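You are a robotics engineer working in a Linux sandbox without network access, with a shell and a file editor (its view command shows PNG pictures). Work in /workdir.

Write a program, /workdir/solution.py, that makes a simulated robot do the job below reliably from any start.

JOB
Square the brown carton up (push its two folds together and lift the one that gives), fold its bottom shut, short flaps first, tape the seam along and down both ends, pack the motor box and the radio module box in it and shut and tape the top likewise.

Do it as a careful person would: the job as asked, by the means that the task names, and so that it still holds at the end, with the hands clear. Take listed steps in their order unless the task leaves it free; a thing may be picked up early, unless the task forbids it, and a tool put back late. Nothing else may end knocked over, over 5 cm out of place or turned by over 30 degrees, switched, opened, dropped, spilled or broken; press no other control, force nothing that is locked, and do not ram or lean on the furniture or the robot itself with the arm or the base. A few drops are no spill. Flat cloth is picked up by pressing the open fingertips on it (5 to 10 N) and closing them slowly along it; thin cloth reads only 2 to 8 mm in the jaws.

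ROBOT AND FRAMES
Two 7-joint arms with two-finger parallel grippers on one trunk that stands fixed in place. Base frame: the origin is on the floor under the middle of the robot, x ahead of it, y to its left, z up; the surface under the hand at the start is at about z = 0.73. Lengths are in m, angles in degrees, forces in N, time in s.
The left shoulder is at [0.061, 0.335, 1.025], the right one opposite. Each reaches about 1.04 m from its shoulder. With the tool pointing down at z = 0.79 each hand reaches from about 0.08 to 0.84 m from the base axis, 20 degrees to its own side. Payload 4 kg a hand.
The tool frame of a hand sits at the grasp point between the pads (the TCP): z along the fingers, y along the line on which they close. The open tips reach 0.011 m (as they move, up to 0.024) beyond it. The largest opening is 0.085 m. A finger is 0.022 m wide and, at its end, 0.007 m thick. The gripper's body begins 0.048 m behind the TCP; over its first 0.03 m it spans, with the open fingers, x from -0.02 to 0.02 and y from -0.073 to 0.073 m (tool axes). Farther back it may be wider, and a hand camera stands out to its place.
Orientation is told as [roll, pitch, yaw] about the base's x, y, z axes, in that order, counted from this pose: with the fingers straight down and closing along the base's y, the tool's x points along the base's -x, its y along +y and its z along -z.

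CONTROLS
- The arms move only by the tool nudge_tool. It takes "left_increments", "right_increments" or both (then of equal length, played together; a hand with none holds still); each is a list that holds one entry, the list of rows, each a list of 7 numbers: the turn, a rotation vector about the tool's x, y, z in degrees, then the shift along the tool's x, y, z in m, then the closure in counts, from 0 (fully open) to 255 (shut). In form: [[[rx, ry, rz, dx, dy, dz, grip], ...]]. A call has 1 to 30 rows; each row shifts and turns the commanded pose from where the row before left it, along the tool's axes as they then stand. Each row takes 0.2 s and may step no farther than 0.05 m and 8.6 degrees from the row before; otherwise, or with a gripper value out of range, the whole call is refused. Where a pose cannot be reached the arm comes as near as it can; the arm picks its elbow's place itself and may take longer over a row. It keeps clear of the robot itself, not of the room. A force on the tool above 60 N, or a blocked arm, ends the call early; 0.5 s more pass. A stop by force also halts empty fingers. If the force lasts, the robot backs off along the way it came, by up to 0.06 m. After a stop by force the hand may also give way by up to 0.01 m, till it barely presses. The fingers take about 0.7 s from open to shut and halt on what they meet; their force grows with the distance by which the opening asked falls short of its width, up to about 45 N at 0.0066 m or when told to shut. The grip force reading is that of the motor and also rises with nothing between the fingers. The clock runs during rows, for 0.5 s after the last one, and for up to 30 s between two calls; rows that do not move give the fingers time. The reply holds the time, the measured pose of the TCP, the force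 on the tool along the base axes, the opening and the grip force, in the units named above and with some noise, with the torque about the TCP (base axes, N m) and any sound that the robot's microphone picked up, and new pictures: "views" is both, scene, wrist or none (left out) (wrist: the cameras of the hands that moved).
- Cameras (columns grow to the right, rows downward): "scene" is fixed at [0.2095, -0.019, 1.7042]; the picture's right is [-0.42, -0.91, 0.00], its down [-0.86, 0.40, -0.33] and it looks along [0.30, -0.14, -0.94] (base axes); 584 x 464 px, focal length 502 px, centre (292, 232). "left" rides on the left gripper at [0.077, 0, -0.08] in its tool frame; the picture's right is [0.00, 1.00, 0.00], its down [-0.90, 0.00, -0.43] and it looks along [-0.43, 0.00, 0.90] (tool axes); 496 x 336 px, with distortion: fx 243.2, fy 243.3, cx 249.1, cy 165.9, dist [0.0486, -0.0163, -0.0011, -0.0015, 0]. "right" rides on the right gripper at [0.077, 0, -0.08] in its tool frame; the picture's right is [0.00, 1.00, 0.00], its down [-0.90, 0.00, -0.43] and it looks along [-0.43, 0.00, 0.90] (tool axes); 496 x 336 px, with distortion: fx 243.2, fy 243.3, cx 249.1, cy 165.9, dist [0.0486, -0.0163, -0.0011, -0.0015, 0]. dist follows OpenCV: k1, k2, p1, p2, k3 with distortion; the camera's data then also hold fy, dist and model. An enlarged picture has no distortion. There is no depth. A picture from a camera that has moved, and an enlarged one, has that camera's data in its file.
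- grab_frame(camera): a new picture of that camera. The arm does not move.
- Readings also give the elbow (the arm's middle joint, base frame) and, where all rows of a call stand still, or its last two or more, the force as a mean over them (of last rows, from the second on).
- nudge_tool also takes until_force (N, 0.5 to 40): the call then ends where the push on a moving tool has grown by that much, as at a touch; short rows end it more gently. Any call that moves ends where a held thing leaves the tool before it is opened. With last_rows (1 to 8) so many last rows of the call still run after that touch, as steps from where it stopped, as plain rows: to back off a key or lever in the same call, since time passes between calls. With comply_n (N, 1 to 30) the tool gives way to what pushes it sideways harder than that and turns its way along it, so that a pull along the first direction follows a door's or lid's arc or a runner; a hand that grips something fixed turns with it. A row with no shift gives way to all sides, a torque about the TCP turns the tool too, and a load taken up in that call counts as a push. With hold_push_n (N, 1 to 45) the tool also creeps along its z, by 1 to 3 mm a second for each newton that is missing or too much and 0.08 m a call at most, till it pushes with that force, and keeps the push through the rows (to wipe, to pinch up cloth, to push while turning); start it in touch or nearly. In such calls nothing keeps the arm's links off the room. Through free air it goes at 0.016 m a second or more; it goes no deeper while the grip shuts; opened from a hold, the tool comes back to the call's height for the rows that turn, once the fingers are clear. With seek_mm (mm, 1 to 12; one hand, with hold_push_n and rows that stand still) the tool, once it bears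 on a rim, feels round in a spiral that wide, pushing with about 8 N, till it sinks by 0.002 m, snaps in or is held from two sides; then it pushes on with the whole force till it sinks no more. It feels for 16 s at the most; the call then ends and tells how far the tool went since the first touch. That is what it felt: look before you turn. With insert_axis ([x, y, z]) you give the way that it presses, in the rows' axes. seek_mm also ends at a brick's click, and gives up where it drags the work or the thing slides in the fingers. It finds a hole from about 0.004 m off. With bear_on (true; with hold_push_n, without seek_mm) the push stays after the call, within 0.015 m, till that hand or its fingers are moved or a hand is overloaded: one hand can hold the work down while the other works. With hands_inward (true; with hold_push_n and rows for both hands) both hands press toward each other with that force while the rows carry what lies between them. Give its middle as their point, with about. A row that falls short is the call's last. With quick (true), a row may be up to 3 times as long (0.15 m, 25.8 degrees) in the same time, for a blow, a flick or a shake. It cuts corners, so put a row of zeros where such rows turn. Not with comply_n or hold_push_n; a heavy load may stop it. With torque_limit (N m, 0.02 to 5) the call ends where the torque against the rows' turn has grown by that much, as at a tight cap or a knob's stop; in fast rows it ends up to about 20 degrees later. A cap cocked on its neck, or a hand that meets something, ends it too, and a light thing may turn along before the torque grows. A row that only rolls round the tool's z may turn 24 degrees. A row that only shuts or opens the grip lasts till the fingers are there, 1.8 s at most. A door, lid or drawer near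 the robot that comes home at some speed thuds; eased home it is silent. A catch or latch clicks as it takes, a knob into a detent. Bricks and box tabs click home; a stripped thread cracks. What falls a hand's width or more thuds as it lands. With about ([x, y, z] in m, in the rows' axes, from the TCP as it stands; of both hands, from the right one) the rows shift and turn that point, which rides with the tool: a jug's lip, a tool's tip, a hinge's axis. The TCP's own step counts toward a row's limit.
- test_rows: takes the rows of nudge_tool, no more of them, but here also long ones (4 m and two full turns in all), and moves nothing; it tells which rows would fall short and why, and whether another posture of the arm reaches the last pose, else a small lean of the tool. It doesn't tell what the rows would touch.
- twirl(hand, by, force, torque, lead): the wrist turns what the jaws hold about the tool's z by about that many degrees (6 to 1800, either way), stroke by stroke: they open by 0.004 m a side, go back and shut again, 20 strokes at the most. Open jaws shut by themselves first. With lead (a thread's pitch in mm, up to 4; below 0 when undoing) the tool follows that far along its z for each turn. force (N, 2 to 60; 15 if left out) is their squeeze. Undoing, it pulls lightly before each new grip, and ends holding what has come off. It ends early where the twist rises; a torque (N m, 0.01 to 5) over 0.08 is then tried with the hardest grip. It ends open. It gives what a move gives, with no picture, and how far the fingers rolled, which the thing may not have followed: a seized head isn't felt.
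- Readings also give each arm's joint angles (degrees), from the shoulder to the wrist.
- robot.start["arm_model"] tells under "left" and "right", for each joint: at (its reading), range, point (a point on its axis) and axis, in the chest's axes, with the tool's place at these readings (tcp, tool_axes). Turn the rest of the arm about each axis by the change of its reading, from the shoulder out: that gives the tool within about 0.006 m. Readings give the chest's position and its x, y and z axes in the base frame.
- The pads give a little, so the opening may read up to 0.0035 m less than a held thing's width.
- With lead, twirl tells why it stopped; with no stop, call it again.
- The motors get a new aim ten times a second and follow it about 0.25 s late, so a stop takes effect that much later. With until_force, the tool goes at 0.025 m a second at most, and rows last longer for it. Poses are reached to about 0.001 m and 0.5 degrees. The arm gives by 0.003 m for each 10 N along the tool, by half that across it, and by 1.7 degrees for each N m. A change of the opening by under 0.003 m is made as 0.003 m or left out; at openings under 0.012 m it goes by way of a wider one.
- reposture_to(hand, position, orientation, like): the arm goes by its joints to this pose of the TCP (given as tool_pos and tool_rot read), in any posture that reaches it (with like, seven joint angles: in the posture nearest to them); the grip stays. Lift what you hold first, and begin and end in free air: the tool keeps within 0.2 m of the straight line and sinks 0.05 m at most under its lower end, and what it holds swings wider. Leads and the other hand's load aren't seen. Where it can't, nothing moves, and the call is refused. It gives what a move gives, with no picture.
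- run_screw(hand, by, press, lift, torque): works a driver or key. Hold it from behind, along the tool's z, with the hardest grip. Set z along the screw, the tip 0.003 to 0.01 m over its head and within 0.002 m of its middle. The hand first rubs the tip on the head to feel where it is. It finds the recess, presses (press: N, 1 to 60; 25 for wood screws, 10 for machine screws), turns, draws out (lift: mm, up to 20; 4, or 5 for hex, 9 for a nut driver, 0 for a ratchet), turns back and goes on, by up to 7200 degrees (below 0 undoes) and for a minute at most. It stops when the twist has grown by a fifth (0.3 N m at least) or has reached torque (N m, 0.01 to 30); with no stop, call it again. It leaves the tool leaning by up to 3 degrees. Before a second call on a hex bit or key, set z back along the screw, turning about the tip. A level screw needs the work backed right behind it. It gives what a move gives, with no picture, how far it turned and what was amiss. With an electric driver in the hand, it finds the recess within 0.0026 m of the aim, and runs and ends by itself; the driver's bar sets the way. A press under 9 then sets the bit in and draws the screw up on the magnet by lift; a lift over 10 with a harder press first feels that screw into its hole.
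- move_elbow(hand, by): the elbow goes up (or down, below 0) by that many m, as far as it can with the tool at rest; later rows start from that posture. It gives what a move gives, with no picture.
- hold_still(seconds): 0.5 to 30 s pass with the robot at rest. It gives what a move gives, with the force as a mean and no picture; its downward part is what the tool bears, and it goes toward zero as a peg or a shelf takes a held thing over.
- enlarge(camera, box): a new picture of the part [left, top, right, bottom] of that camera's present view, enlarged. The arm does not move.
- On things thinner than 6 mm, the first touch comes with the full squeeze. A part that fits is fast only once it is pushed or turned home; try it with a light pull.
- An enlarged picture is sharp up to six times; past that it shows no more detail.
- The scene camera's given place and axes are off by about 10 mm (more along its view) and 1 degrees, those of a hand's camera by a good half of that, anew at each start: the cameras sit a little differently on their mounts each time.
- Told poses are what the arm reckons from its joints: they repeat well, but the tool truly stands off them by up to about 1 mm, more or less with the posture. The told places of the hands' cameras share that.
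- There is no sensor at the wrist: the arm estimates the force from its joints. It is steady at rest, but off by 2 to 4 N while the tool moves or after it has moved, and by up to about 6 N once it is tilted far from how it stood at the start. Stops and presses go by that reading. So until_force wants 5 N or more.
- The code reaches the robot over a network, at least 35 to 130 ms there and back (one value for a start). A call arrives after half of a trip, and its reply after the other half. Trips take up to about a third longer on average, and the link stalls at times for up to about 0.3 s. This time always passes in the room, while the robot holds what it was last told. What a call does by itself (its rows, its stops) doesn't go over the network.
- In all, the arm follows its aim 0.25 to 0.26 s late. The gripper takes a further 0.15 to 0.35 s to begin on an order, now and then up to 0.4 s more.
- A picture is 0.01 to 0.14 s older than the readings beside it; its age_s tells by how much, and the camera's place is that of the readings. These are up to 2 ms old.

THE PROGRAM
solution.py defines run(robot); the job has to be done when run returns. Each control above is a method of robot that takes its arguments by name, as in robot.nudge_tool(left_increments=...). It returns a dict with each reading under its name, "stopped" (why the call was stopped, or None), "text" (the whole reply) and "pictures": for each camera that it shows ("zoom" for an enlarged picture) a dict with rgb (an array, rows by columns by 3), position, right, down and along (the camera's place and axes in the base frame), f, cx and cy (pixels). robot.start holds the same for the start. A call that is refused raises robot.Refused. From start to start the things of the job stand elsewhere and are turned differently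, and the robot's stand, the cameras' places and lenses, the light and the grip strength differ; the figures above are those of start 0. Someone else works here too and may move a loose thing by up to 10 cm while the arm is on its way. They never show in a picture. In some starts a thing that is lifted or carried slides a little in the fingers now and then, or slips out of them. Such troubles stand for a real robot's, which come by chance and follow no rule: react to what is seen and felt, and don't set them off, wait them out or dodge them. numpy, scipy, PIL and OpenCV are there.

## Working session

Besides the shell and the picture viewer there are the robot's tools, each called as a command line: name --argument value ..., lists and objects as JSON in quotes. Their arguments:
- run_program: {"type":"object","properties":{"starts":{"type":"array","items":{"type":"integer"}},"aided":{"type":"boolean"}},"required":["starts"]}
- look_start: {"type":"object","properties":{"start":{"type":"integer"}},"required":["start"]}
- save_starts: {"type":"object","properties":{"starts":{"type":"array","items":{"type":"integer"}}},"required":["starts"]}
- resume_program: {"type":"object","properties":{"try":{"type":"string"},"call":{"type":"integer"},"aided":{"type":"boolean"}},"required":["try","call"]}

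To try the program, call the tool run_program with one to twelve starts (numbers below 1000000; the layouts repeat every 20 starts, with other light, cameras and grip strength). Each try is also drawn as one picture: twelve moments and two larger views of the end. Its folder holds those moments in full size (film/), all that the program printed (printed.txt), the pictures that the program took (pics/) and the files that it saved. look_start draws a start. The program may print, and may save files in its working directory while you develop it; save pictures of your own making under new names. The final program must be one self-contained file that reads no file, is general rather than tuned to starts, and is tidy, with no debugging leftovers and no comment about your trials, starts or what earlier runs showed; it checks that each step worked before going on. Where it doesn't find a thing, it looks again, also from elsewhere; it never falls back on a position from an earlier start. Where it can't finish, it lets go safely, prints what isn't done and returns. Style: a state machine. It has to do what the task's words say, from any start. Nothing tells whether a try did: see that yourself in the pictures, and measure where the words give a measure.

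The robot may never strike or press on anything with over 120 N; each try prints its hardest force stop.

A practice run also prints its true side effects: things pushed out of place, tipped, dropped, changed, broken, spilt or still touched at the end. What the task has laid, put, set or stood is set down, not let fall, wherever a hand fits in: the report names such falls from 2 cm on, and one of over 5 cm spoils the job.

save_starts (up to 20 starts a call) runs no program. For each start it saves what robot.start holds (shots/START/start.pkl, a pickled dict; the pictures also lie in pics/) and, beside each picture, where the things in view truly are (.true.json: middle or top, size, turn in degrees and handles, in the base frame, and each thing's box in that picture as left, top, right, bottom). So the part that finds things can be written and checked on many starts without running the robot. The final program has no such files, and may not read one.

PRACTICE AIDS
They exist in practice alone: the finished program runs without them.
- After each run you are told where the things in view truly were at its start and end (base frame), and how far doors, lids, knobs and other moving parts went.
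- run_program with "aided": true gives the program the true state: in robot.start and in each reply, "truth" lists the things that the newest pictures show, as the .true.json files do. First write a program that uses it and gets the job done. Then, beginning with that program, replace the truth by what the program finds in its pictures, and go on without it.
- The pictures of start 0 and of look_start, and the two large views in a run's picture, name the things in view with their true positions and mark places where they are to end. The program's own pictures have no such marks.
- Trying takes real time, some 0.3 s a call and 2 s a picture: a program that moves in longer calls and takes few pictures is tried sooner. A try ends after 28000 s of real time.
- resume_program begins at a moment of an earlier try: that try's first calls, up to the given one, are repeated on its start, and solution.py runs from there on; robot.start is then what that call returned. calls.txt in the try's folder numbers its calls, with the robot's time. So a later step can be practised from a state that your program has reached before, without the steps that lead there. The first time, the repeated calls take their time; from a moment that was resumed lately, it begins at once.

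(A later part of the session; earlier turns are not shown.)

```bash
cd /workdir; cat src/e_poses.py src/f_bench.py
```

```text
# ---------------------------------------------------------------------------------- poses

def pressing_poses(flat, height):
    """Closed fingertips on the flat carton, far enough apart to steer it."""
    return both(lambda hand: touching(flat.at(-SIDE[hand] * 0.09, 0, 0.011 + height), Z,
                                      leaning(heading(SIDE[hand] * 70), 14), SHUT))


def squaring_poses(flat, angle, back=0.0):
    """The right hand bars one fold; the left one straddles the other, raised by this angle."""
    squeeze = np.interp(angle, [0, 1, 2, 4, 6, 8, 10, 20, 30, 50, 70], [2, 14, 22, 27, 27, 18, 14, 8, 5, 3, 2])
    squeeze = squeeze / 1000 - back

    lean, width, wall = 20, 0.04, 2 * HALF_LENGTH
    fold = flat.at(0.03 - wall * cosd(angle) - CARD * sind(angle), 0,
                   CARD + wall * sind(angle) - CARD * cosd(angle) * (angle > 0))
    height = (TABLE + wall * sind(angle) - width * sind(lean)
              + np.interp(angle, [0, 10, 45, 80, 110], [0.0175, 0.015, 0.005, 0.003, 0.005]))
    under = max(0, fold[2] - height) * min(sind(lean) / cosd(lean), cosd(angle) / sind(max(angle, 1)))
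    axes = frame(-Z * cosd(lean) + flat.e * sind(lean), flat.n)
    lifter = (at_height(fold + (under + squeeze) * flat.e, height) - fingertip(width) * axes[:, 2]
              + width / 2 * (flat.e * cosd(lean) + Z * sind(lean)))

    bar_lean, bar_width = np.interp(angle, [40, 85], [0, 24]), 0.0485
    rise = 0.002 + 0.022 * sind(bar_lean)
    along = 0.17 + CARD * angle / 90 - squeeze - (angle > 40) * (rise - CARD) * cosd(angle) / sind(max(angle, 30))
    bar_axes = leaning(flat.e, bar_lean)
    bar = flat.at(along, 0, rise) + 0.011 * bar_axes[:, 0] - fingertip(bar_width) * bar_axes[:, 2]
    return {"left": Pose(lifter, axes, width), "right": Pose(bar, bar_axes, bar_width)}


def pinching_poses(place, angle, gap):
    """Closed fingertips against both long walls, turned by this angle about the line between them."""
    camera_side = spin(place.n, angle) @ place.e

    def pose(hand):
        out = SIDE[hand] * place.n
        axes = spin(camera_side, SIDE[hand] * 20 * cosd(angle) + place.yaw * sind(angle)) @ frame(-out, camera_side)
        return touching(place.centre + (HALF_WIDTH + CARD + gap) * out, out, axes, SHUT)
    return both(pose)


def on_flap(hinge, out, angle, radius):
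    """A point on the outer face of a flap that is folded by this angle, and the normal there."""
    normal = out * cosd(angle) + Z * sind(angle)
    return hinge + radius * (Z * cosd(angle) - out * sind(angle)) + 0.002 * normal, normal


def end_for(top, hand):
    """The way to the hand's end of the carton: the near end for the hand that it stands in front of."""
    return np.sign(0.1 - top.centre[1]) * SIDE[hand] * top.e


def short_flap_pose(top, hand, angle):
    out = end_for(top, hand)
    axes = spin(end_for(top, "right"), np.interp(angle, [0, 70, 130], [22, 8, 4])) @ leaning(out, 6)
    radius = np.interp(angle, [60, 125], [0.05, 0.045])
    return touching(*on_flap(top.at(0, 0, -0.0055) + 0.102 * out, out, angle, radius), axes, SHUT)


def long_flap_pose(top, hand, angle):
    """The fingertips press on the flap's edge while its crease is stiff, so that the carton does not slide."""
    out = SIDE[hand] * top.n
    point, normal = on_flap(top.at(0, SIDE[hand] * 0.072, -0.0015), out, angle,
                            np.interp(angle, [25, 50, 80], [FLAP - 0.004, 0.048, 0.042]))
    overlap = np.interp(angle, [0, 25, 45], [0.011, 0.0065, 0])
    return touching(point - overlap * normal, normal, leaning(out, 30), OPEN)


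def keeping_pose(top, height):
    """One finger on each short flap."""
    return touching(top.at(0, 0.03, height), Z, leaning(top.n), OPEN)


def straddling_pose(top, height):
    """One finger on each long flap, at the near end of the seam."""
    return touching(top.at(-0.075, 0, height), Z, frame(-Z * cosd(10) + top.e * sind(10), top.e), 0.06)


def steadying_pose(top, height, across=0.053):
    """Both fingers on the left long flap, clear of the tape."""
    return touching(top.at(0.02, across, height), Z, leaning(top.n, 30), OPEN)


def gun_axes(yaw, slope, roll):
    """The gun's axes: at a roll of 0 it lies on its side, at 90 its roller is level."""
    return spin(Z, yaw) @ spin(Y, slope) @ spin(X, roll + 180)


def resting_pose(nose, slope, roll):
    """The gun with the lower end of its roller resting on the table at this place."""
    axes = gun_axes(nose.yaw, slope, roll)
    rim = ROLLER_RADIUS * np.linalg.norm(axes[:2, 2]) + 0.003 * (slope > 0)
    return Pose(nose.at(0, 0, rim) - axes @ (ROLLER + GUN_GRIP_HEIGHT * Z), axes, SHUT)


def gun_pose(top, along, up, slope, across=0.0):
    """The gun's roller at this point, with its handle rising toward the robot by the slope."""
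    axes = gun_axes(top.yaw, slope, 90)
    return Pose(top.at(along, across, up) - axes @ ROLLER, axes, SHUT)


def rolling_pose(top, along, up, facing, slope, force):
    """The aim that presses the roller on a point of the carton with this force, as the arm gives."""
    normal = top.e * cosd(facing) + Z * sind(facing)
    pose = gun_pose(top, along, up, slope).shifted(ROLLER_RADIUS * normal)
    swing = np.cross(top.n, pose.axes @ ROLLER)
    return pose.shifted(-force * (vec(0.0011, 0.0011, 0.0005) * normal + 0.05 * (swing @ normal) * swing))


def paths_of(poses):
    """From a list of poses for both hands to a list for each hand."""
    return {hand: [entry[hand] for entry in poses] for hand in poses[0]}


# ---------------------------------------------------------------------------------- bench

LEAFLET_HALF_WIDTH, LEAFLET_HEIGHT, LEAFLET_LEAN = 0.21, 0.265, 30
CLOTH_HEIGHT = 0.045
# The ys and yaws at which the gun can pass to the right of its arm's shoulder, and to the left.
SITES = ((np.arange(-0.2, 0.07, 0.01), (5, 8, 11, 14, 17, 20)), (np.arange(0.16, 0.21, 0.01), (-2, 1, 4)))
END_WALL = HALF_LENGTH + 0.004
TAPE_LEG = 0.048
FAR_SLOPE, NEAR_SLOPE = 80, 5
BESIDE, PASSING_HEIGHT = -0.125, 0.85  # where the roller passes the carton: across it, and up
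# Balls (x, y, z, radius) that cover a hand and the gun in it, in the tool's axes.
HAND_BALLS = np.array([(0, 0, 0, 0.03), (0, 0.05, -0.06, 0.025), (0, -0.05, -0.06, 0.025),
                       (0.077, 0, -0.08, 0.03), (0, 0, -0.13, 0.046), (0, 0, -HAND, 0.048)])
GUN_BALLS = np.array([(*GUN_SEAT.moved(ROLL), ROLL_RADIUS + 0.005), (*GUN_SEAT.moved(ROLLER), 0.03)])


def balls_of(pose, balls=HAND_BALLS):
    return np.column_stack([pose.point + balls[:, :3] @ pose.axes.T, balls[:, 3]])


def landmarks(views):
    """Points in space that show in two of the views."""
    sift, points = cv2.SIFT_create(contrastThreshold=0.02), [np.zeros((0, 3))]
    marks = [sift.detectAndCompute((160 * view.light).clip(0, 255).astype(np.uint8), 1 - view.hidden)
             for view in views]
    for first, second in itertools.combinations(range(len(views)), 2):
        if min(len(marks[first][0]), len(marks[second][0])) < 10:
            continue
        matches = [best for best, other in cv2.BFMatcher().knnMatch(marks[first][1], marks[second][1], k=2)
                   if best.distance < 0.75 * other.distance]
        if len(matches) < 4:
            continue
        eye, rays = views[first].rays(np.array([marks[first][0][m.queryIdx].pt for m in matches]))
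        other_eye, others = views[second].rays(np.array([marks[second][0][m.trainIdx].pt for m in matches]))
        normals = np.cross(rays, others)
        parallax = np.linalg.norm(normals, axis=1) + 1e-9
        depth = np.sum(np.cross(other_eye - eye, others) * normals, axis=1) / parallax ** 2
        meeting = (np.abs(normals @ (other_eye - eye)) < 0.004 * parallax) & (parallax > 0.2) & (depth > 0.1)
        points.append((eye + rays * depth[:, None])[meeting])
    return np.vstack(points)


class Bench:
    """What stands in the way on the table, and the places that this leaves for the work."""

    def __init__(self, views, shoulders, carton, gun):
        self.shoulders = shoulders
        self.right_end = gun.centre[1] - 0.14
        self.edge = self._find_edge(views)
        self.leaflet, self.leaflet_half_width = self._find_leaflet(views)
        self.cloth = self._find_cloth(views, carton)
        self.flat_place = self._plan_flat_place()
        self._wrists, self._tools, self._balls = self._work_envelope()
        self.site = max((Place(vec(x, y, TABLE), yaw) for x in np.arange(0.36, 0.55, 0.01)
                         for ys, yaws in SITES for y in ys for yaw in yaws),
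                        key=lambda site: min(self.margin(site), 0.04) - 0.0003 * abs(site.yaw - 11)
                        - 0.03 * np.linalg.norm(site.centre - self.flat_place.centre))

    @staticmethod
    def _find_edge(views):
        """The x at which the views most often turn bright: the table's front edge."""
        xs = np.arange(0.12, 0.42, 0.004)
        grid = np.array([[[(x + y * sind(skew), y, TABLE) for x in xs] for y in np.arange(-0.45, 0.45, 0.02)]
                         for skew in range(-2, 3)])
        votes = 0
        for view in views:
            pixels = view.project(grid)
            bare = view.sample(view.hidden | view.mask(("card",)), pixels, 1) == 0
            light = np.where(bare, view.sample(view.light, pixels), np.nan)
            votes += np.sum(light[..., 3:] > np.maximum(1.08 * light[..., :-3], 0.7), axis=1)
        return xs[votes.max(axis=0).argmax()] + 0.006

    @staticmethod
    def _find_cloth(views, carton):
        """The least and the greatest x and y of the clothes that lie to the left of the carton."""
        rims = [patch.rim for view in views for patch in view.patches(("orange",), TABLE + 0.03)
                if patch.area > 0.006 and patch.middle[1] > carton.centre[1] + 0.2]
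        return np.percentile(np.vstack(rims), [2, 98], axis=0) if rims else None

    @staticmethod
    def _find_leaflet(views):
        """The middle of the foot of the leaflet that leans back behind the work, and its half width."""
        points = landmarks(views)
        height = points[:, 2] - TABLE
        feet = (points - np.outer(height, X * sind(LEAFLET_LEAN) / cosd(LEAFLET_LEAN) + Z))[
            (height > 0.03) & (height < LEAFLET_HEIGHT) & (points[:, 0] > 0.45)]

        def on_line(place):
            return np.abs(place.local(feet)[:, 0]) < 0.01

        line = max((Place(vec(x, 0, TABLE), yaw) for x in np.arange(0.45, 0.95, 0.005)
                    for yaw in range(-20, 21, 2)), key=lambda place: on_line(place).sum())
        along, across, _ = line.local(feet[on_line(line)]).T
        if len(across) < 40:
            raise Setback("the leaflet was not found")
        right, left = np.percentile(across, [1, 99])
        unseen = max(0, 2 * LEAFLET_HALF_WIDTH - 0.03 - (left - right))
        return Place(line.at(np.median(along), (left + right) / 2), line.yaw), LEAFLET_HALF_WIDTH + unseen / 2

    def clearance(self, balls):
        """The least distance of these balls from the leaflet and the cloth."""
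        along, across, up = self.leaflet.local(balls[:, :3]).T
        distance = np.max([up * sind(LEAFLET_LEAN) - along * cosd(LEAFLET_LEAN), up - LEAFLET_HEIGHT,
                           np.abs(across) - self.leaflet_half_width], axis=0)
        if self.cloth is not None:
            beside = np.maximum(self.cloth[0] - balls[:, :2], balls[:, :2] - self.cloth[1]).max(axis=1)
            distance = np.minimum(distance, np.maximum(beside, up - CLOTH_HEIGHT))
        return np.min(distance - balls[:, 3])

    def evasion(self, pose, with_gun):
        """How far a hand in this pose has to give way, back and up, to pass clear of things."""
        balls = balls_of(pose, np.vstack([HAND_BALLS, GUN_BALLS]) if with_gun else HAND_BALLS)
        return next(way for way in np.arange(0, 1, 0.005)
                    if self.clearance(balls + way * np.append(BACK_AND_UP, 0)) > 0.015)

    def drawn_back(self, place, points, gap):
        """The place, moved toward the robot until these points of it clear what stands behind."""
        for _ in range(40):
            balls = np.column_stack([placed([points], place)[0], np.zeros(len(points))])
            if self.clearance(balls) > gap:
                break
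            place = place._replace(centre=place.centre - 0.005 * X)
        return place

    def gun_way(self, gun, carton):
        """The gun's poses from where it lies to where it is held on edge beside the carton.

        It is too heavy at the nose to be held out flat, so it is rolled on edge before that leaves the table.
        """
        outline = vec((0, 0, 0.02), (-0.04, 0.08, 0.02))
        start = Place(gun.at(ROLLER[0], -ROLLER[1]), gun.yaw)

        def beside(roll):
            return self.drawn_back(Place(carton.at(0.02, -0.095 - 0.117 * cosd(roll)), carton.yaw), outline, 0.03)

        end = beside(0)
        slide = [self.drawn_back(Place(start.centre + share * (end.centre - start.centre),
                                       start.yaw + share * wrap(end.yaw - start.yaw)), outline, 0.03)
                 for share in np.linspace(0, 1, 12)]
        return ([resting_pose(start, slope, 0) for slope in (0, 2)] + [resting_pose(nose, 6, 0) for nose in slide]
                + [resting_pose(beside(roll), 6 + roll / 4, roll) for roll in range(5, 80, 5)]
                + [gun_pose(carton, 0.02, 0.04, 35, BESIDE)])

    def _plan_flat_place(self):
        y = 0.1 if self.cloth is None else min(0.1, self.cloth[0, 1] - 0.26)
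        rim = np.array([(along, 0.12, 0) for along in np.linspace(-0.17, 0.17, 9)])
        return self.drawn_back(Place(vec(max(0.46, self.edge + 0.15), y, TABLE), -90), rim, 0.025)

    def _work_envelope(self):
        """Wrists and balls of the poses that limit where the standing carton can be worked on."""
        pinch = paths_of([pinching_poses(Place(0.82 * Z, 0), 0, 0.03), pinching_poses(Place(0.885 * Z, 0), 90, 0.03)])
        gun = [GUN_SEAT.hand(gun_pose(Place(height * Z, 0), *station)) for height in TOP.values() for station in (
            (0.125, PASSING_HEIGHT - height, FAR_SLOPE, BESIDE), (0.125, -TAPE_LEG, FAR_SLOPE), (0.04, 0.012, FAR_SLOPE), (-0.1, 0.012, 25),
            (-0.125, 0, NEAR_SLOPE), (-0.125, -TAPE_LEG, NEAR_SLOPE))]
        poses = {"left": pinch["left"][:1], "right": pinch["right"] + gun}
        corners = np.column_stack([block(TABLE * Z, END_WALL * X, HALF_WIDTH * Y, 0 * Z), np.full(8, 0.01)])
        balls = [balls_of(pose) for pose in pinch["left"] + poses["right"]] + [balls_of(pose, GUN_BALLS) for pose in gun]
        tools = np.array([pose.axes[:, 2] * (pose.point[1] > BESIDE / 2) for pose in poses["right"]])
        return both(lambda hand: np.array([pose.wrist for pose in poses[hand]])), tools, np.vstack(balls + [corners])

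    def margin(self, site):
        """By how much the work on a carton at this place stays within reach and clear of things."""
        ground = site.level(0)
        wrists = both(lambda hand: placed([self._wrists[hand]], ground)[0] - self.shoulders[hand])
        reach = np.linalg.norm(np.vstack(list(wrists.values())), axis=1)
        elbows = elbow_for(wrists["right"])
        rightmost = self.shoulders["right"][1] + np.minimum(wrists["right"], elbows)[:, 1].min()
        bend = np.sum((wrists["right"] - elbows) / FOREARM * (self._tools @ spin(Z, site.yaw).T), axis=1).min()
        balls = np.column_stack([placed([self._balls[:, :3]], ground)[0], self._balls[:, 3]])
        near_corner = min(site.at(-END_WALL, side * HALF_WIDTH)[0] for side in (1, -1))
        self.parts = (reach.min() - 0.245, 0.728 - reach.max(), self.clearance(balls),
                   near_corner - self.edge + 0.005, rightmost - 0.05 - self.right_end, 0.2 * (bend - cosd(120)))
        return min(self.parts)

    def parking_spot(self, taken):
        """A free place for a box, to the left of the work and near the left shoulder."""
        def free(point):
            return (self.clearance(np.array([(*point, 0.07)])) > 0
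                    and all(np.linalg.norm((point - other)[:2]) > 0.115 for other in taken))
        spots = [vec(x, y, TABLE) for x in np.arange(max(0.38, self.edge + 0.1), 0.8, 0.01)
                 for y in self.flat_place.centre[1] + np.arange(0.3, 0.6, 0.01)]
        return Place(min(filter(free, spots), key=lambda point: np.linalg.norm(point - self.shoulders["left"])), 0)
```

```bash
cd /workdir; sed -n 1,290p src/g_job.py
```

```text
# ------------------------------------------------------------------------------------ job

class State(Enum):
    SURVEY = "find the things"
    CLEAR = "move the boxes out of the way"
    ALIGN = "lay the flat carton ready"
    SQUARE = "square the carton up"
    STAND = "stand the carton bottom up"
    FOLD_SHORT = "fold the short flaps"
    FOLD_LONG = "fold the long flaps"
    TAPE = "tape the seam"
    CHECK_TAPE = "check the tape"
    TURN = "turn the carton upright"
    PACK = "pack the boxes"
    DONE = "done"


TRIES, MOST_STRIPS = 8, 3
FOLDED = 25  # a flap that springs back to less than this has not been folded
SHUT_FLAP = 65  # only tape keeps a flap folded by more than this
GUN_OPENING = 0.05
SLOT = 0.043  # from the carton's middle to the place of a box in it
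CARTON_FLOOR = 2 * CARD
SQUEEZE = 0.006


class Job:
    """The state machine. Each state is the method of its name and returns the next state."""

    def __init__(self, robot):
        self.robot = robot
        self.arms = Arms(robot)
        self.cameras = both(lambda hand: Camera(robot.start["pictures"][hand]))
        self.bench = None
        self.carton = self.gun = None
        self.gun_rest = None  # where the gun is to be put back
        self.seat = self.first_seat = None
        self.boxes = {}
        self.upright = False
        self.strips = collections.Counter()
        self.doubts = []

    def run(self, state):
        visits = collections.Counter()
        while state is not State.DONE:
            visits[state, self.upright] += 1
            if visits[state, self.upright] > TRIES:
                break
            print(state.value)
            try:
                state = getattr(self, state.name.lower())()
            except (Setback, self.robot.Refused) as setback:
                print("setback:", setback)
                self.withdraw()
        self.withdraw()
        left_over = self.doubts + ([] if state is State.DONE else self.undone(state))
        print("not done: " + ", ".join(left_over) if left_over else "the carton is packed and taped")

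    def undone(self, state):
        order = [step.value for step in State][:-1]
        closing = order[order.index(State.FOLD_SHORT.value):order.index(State.TURN.value)]
        steps = order + [step + " at the top" for step in closing]
        on_top = self.upright and state.value in closing
        return steps[steps.index(state.value + " at the top" * on_top):]

    # ---- looking

    def snap(self, hands=SIDE):
        return [View(self.robot.grab_frame(camera=hand)["pictures"][hand], self.cameras[hand]) for hand in hands]

    def look(self, poses):
        self.rest(*filter(self.arms.tangled, poses))
        self.arms.travel({hand: self.arms.at_ease(hand, pose) for hand, pose in poses.items()})
        return self.snap(poses)

    def side_for(self, hand, target, offset):
        """The side of the target that lies so many degrees inward from the hand's shoulder."""
        return heading(bearing(self.arms.shoulder[hand] - target) + SIDE[hand] * offset)

    def overview(self):
        """Wide views of the whole table."""
        views = []
        for left, right in ((0.22, -0.15), (0.0, -0.37)):
            views += self.look({"left": viewing(vec(0.47, left, TABLE), heading(-105), 12, 0.45),
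                                "right": viewing(vec(0.47, right, TABLE), heading(105), 12, 0.45)})
        return views

    def see(self, kinds, place, poses_for):
        """Look closely at a thing; if it is not near its last place, look over the table for it."""
        for attempt in range(4):
            sighting = recognise(self.look(poses_for(place, attempt)), kinds, place)
            if sighting.score > GOOD_FIT and sighting.place.near(place, 0.04, 360):
                return sighting
            place = sighting.place if sighting.score > POOR_FIT else spot(self.overview(), kinds[0])
        raise Setback(f"the {kinds[0].name} was not recognised")

    def see_carton(self, *kinds):
        height = np.vstack(kinds[0].shape(*kinds[0].angles))[:, 2].max() / 2
        sighting = self.see(kinds, self.carton, lambda place, attempt: both(lambda hand: viewing(
            place.at(0, 0, height), heading(SIDE[hand] * (65 + 20 * (attempt % 2))), 45, 0.35 + 0.02 * attempt)))
        self.carton = sighting.place
        return sighting

    def see_standing(self, long_flaps, short_flaps):
        """Look at the standing carton, and bring it back to its site if it stands out of reach."""
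        sighting = self.see_carton(*standing(self.upright, long_flaps, short_flaps))
        if self.bench.margin(self.carton) < min(self.bench.margin(self.bench.site), 0.01) - 0.015:
            height = 0.07 if self.upright else 0.087
            self.carry_carton(self.carton.at(0, 0, height), height, 0, TABLE + height + 0.02)
            sighting = self.see_carton(sighting.kind)
        return sighting

    def confirm(self, sighting, hands=SIDE):
        if not still_there(self.snap(hands), sighting):
            raise Setback(f"the {sighting.kind.name} has moved")

    # ---- moving

    def rest(self, *hands, work=0.0):
        """Take these hands to their own sides, away from the work at this y."""
        if hands:
            self.arms.travel({hand: Pose(vec(0.45, SIDE[hand] * max(0.37, SIDE[hand] * work + 0.28), 1.06),
                                         leaning(heading(-SIDE[hand] * 30)), OPEN) for hand in hands})
        for hand in filter(self.arms.tangled, hands):
            self.arms.untangle(hand)

    def withdraw(self):
        """Put back what the hands hold, and take them out of the way."""
        try:
            if "right" in self.arms.carrying:
                self.return_gun()
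            self.arms.rise(1.0)
            if "left" in self.arms.carrying:
                self.put_down("left", self.arms.carrying["left"])
            self.rest(*SIDE)
        except (Setback, self.robot.Refused) as setback:
            print("setback:", setback)

    def lower(self, poses):
        """Go down to these poses gently; anything met on the way is a setback."""
        if self.arms.move(poses, step=0.02, touch=14):
            raise Setback("a hand met something on its way down")

    def take(self, hand, grip, opening, name):
        """Close the hand on a thing that should be as wide as the grip."""
        self.arms.move({hand: grip.opened(opening).shifted(0.06 * Z)})
        self.lower({hand: grip.opened(opening)})
        if abs(self.arms.grip(hand, SHUT if hand == "right" else grip.width - 0.01) - grip.width) > 0.007:
            self.arms.grip(hand, opening)
            raise Setback(f"the {name} is not in the fingers")
        self.arms.carrying[hand] = grip.opened(opening)

    def release(self, hand, pose):
        """Lower what the hand holds until it stands, and open the hand as the pose says."""
        self.arms.move({hand: pose.shifted(-0.001 * Z)}, step=0.004, touch=8)
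        del self.arms.carrying[hand]
        self.arms.grip(hand, pose.width)

    def put_down(self, hand, pose):
        self.arms.travel({hand: pose.shifted(0.1 * Z)})
        self.arms.move({hand: pose.shifted(0.025 * Z)}, step=0.02)
        self.release(hand, pose)
        self.arms.rise(0.93, [hand])

    def carry_carton(self, pinch, end_height, angle, lift):
        """Pinch the carton at this point, turn it by the angle and set it down at the site."""
        arms, start = self.arms, Place(pinch, self.carton.yaw)
        end = self.bench.site.level(TABLE + end_height)
        for hand, pose in pinching_poses(Place(pinch + 0.16 * Z, start.yaw / 4), 0, 0.04).items():
            arms.travel({hand: pose})
        arms.move(paths_of([pinching_poses(start, 0, gap) for gap in (0.03, 0.012)]), step=0.025)
        arms.move(pinching_poses(start, 0, -SQUEEZE), step=0.003, rest=2)
        stations = [(start.level(pinch[2] + 0.015), 0)]
        stations += [(Place(at_height(pinch + share * (end.centre - pinch), lift), start.yaw / 4), share * angle)
                     for share in np.linspace(0, 1, 2 + angle // 6)]
        stations += [(end.level(end.centre[2] + 0.012), angle)]
        arms.sweep(paths_of([pinching_poses(*station, -SQUEEZE) for station in stations]), step=0.015, turn=7)
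        arms.move(pinching_poses(end, angle, -SQUEEZE), step=0.003, rest=2)
        self.carton = self.bench.site
        arms.move(pinching_poses(end, angle, 0.01), step=0.003)
        arms.move(paths_of([pinching_poses(end.level(end.centre[2] + 0.03), angle, 0.035),
                            pinching_poses(Place(at_height(end.centre, 1.0), end.yaw / 4), angle, 0.04)]))
        self.rest(*SIDE, work=end.centre[1])

    # ---- boxes

    def strain(self, grip, name):
        """How awkward it is for the left hand to hold a box like this."""
        fingers = grip.point + np.outer([1, -1], (grip.width / 2 + 0.016) * grip.axes[:, 1])
        crowding = sum(max(0, 0.02 - (np.abs(place.local(fingers)[:, :2]) - vec(*BOXES[other][1][:2]) / 2)
                           .max(axis=1).min()) for other, place in self.boxes.items() if other != name)
        reach = self.arms.reach("left", grip.shifted(0.08 * Z))
        roll = abs(self.arms.posture("left", grip)[6])
        return (1 + grip.axes[2, 2] + max(0, roll - 130) / 100 + 10 * crowding + 20 * max(0, reach - 0.71)
                + 10 * max(0, 0.005 - self.bench.clearance(balls_of(grip)[1:])))

    def see_box(self, name):
        sighting = self.see(box_kinds(name), self.boxes[name], lambda place, attempt: {"left": viewing(
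            place.at(0, 0, 0.02), self.side_for("left", place.centre, 70 - 140 * (attempt % 2)), 30, 0.3)})
        self.boxes[name] = sighting.place
        return sighting

    def grip_for(self, box):
        size = np.ptp(box.kind.shape()[0], axis=0)
        tips = box.place.at(0, 0, max(0.015, size[2] - 0.022))
        grips = []
        for quarter, lean in itertools.product(range(4), (0, -18, 18, -35, 35)):
            axes, width = leaning(heading(box.place.yaw + 90 * quarter), lean), size[1 - quarter % 2]
            if width < 0.06:
                grips.append(Pose(tips - fingertip(width) * axes[:, 2], axes, width))
        return min(grips, key=lambda grip: self.strain(grip, box.kind.name))

    def pick_box(self, name):
        """Lift a box; give the grip as it would be with the box at the origin."""
        box = self.see_box(name)
        grip = self.grip_for(box)
        views = self.look({"left": grip.opened(OPEN).shifted(0.1 * Z)})
        closer = refine(views, box.kind, box.place)
        if closer.score < POOR_FIT or not closer.place.near(box.place, 0.008, 8):
            raise Setback(f"the {name} has moved")
        grip = grip.shifted((closer.place.centre - box.place.centre) / 2)
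        self.take("left", grip, grip.width + 0.024, name)
        self.arms.rise(grip.point[2] + 0.08, ["left"])
        return grip.shifted(-(box.place.centre + closer.place.centre) / 2)

    @staticmethod
    def regrip(grip, centre, yaw):
        """The same grip on a box that stands at this centre, with the hand's camera on this side."""
        turn = spin(Z, yaw - bearing(grip.axes[:, 0]))
        return Pose(centre + turn @ grip.point, turn @ grip.axes, grip.width)

    def park_box(self, name, grip):
        parking = self.bench.parking_spot([place.centre for other, place in self.boxes.items() if other != name])
        grip = min((self.regrip(grip, parking.centre, yaw) for yaw in (0, 90, -90, 180)),
                   key=lambda grip: self.strain(grip, name))
        self.put_down("left", grip.opened(grip.width + 0.024))
        self.boxes[name] = Place(parking.centre, bearing(grip.axes[:, 0]))

    # ---- the states

    def survey(self):
        for camera in self.cameras.values():
            camera.error = np.zeros(7)
        views = self.overview()
        flat = recognise(views, [FLAT], spot(views, FLAT))
        centre = np.maximum(flat.place.centre, (0.45, -0.25, 0))
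        for hand, other in itertools.permutations(SIDE):
            self.rest(other, work=centre[1])
            for offset, slant, distance in ((60, 30, 0.38), (140, 8, 0.28), (220, 8, 0.4), (290, 35, 0.33)):
                views += self.look({hand: viewing(centre, self.side_for(hand, centre, offset), slant, distance)})
        flat = refine(views, FLAT, flat_by_slits(views, flat.place), calibrate=True)
        if flat.score < 0.7:
            raise Setback("the flat carton was not recognised")
        self.carton, self.gun = flat.place, spot(views, GUN)
        self.bench = Bench(views, self.arms.shoulder, self.carton, self.gun)
        self.arms.evasion = lambda hand, pose: self.bench.evasion(pose, hand == "right" and hand in self.arms.carrying)
        self.boxes = {name: spot(views, box_kinds(name)[0]) for name in BOXES}
        return State.CLEAR

    def clear(self):
        self.rest("right")
        for name in sorted(BOXES, key=lambda name: -self.boxes[name].centre[1]):
            if self.boxes[name].centre[1] < self.bench.flat_place.centre[1] + 0.28:
                self.park_box(name, self.pick_box(name))
        return State.ALIGN

    def align(self):
        flat, goal = self.see_carton(FLAT), self.bench.flat_place
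        if self.carton.near(goal, 0.02, 6):
            return State.SQUARE
        for hand, pose in pressing_poses(self.carton, 0.1).items():
            self.arms.travel({hand: pose})
        self.confirm(flat)
        self.lower(pressing_poses(self.carton, 0.006))
        self.arms.move(pressing_poses(self.carton, -0.006), step=0.003, rest=2)
        corners = CORNER_SIGNS * vec(0.17, 0.12, 0)
        path = [Place(vec(self.carton.centre[0], goal.centre[1], TABLE), self.carton.yaw)]
        path += [goal._replace(yaw=yaw) for yaw in np.linspace(self.carton.yaw, goal.yaw, 20)]
        path = [self.bench.drawn_back(place, corners, 0.01) for place in path]
        self.arms.move(paths_of([pressing_poses(place, -0.006) for place in path]), step=0.01, rest=1)
        self.carton = goal
        self.arms.rise(0.86)
        return State.SQUARE

    def square(self):
        """Push the folds together, lift the left one, and bend it over so far that it springs back square."""
        arms = self.arms
        sighting = self.see_carton(FLAT, TUBE)
        shear, flat = 0, self.carton
        if sighting.kind is TUBE:
```

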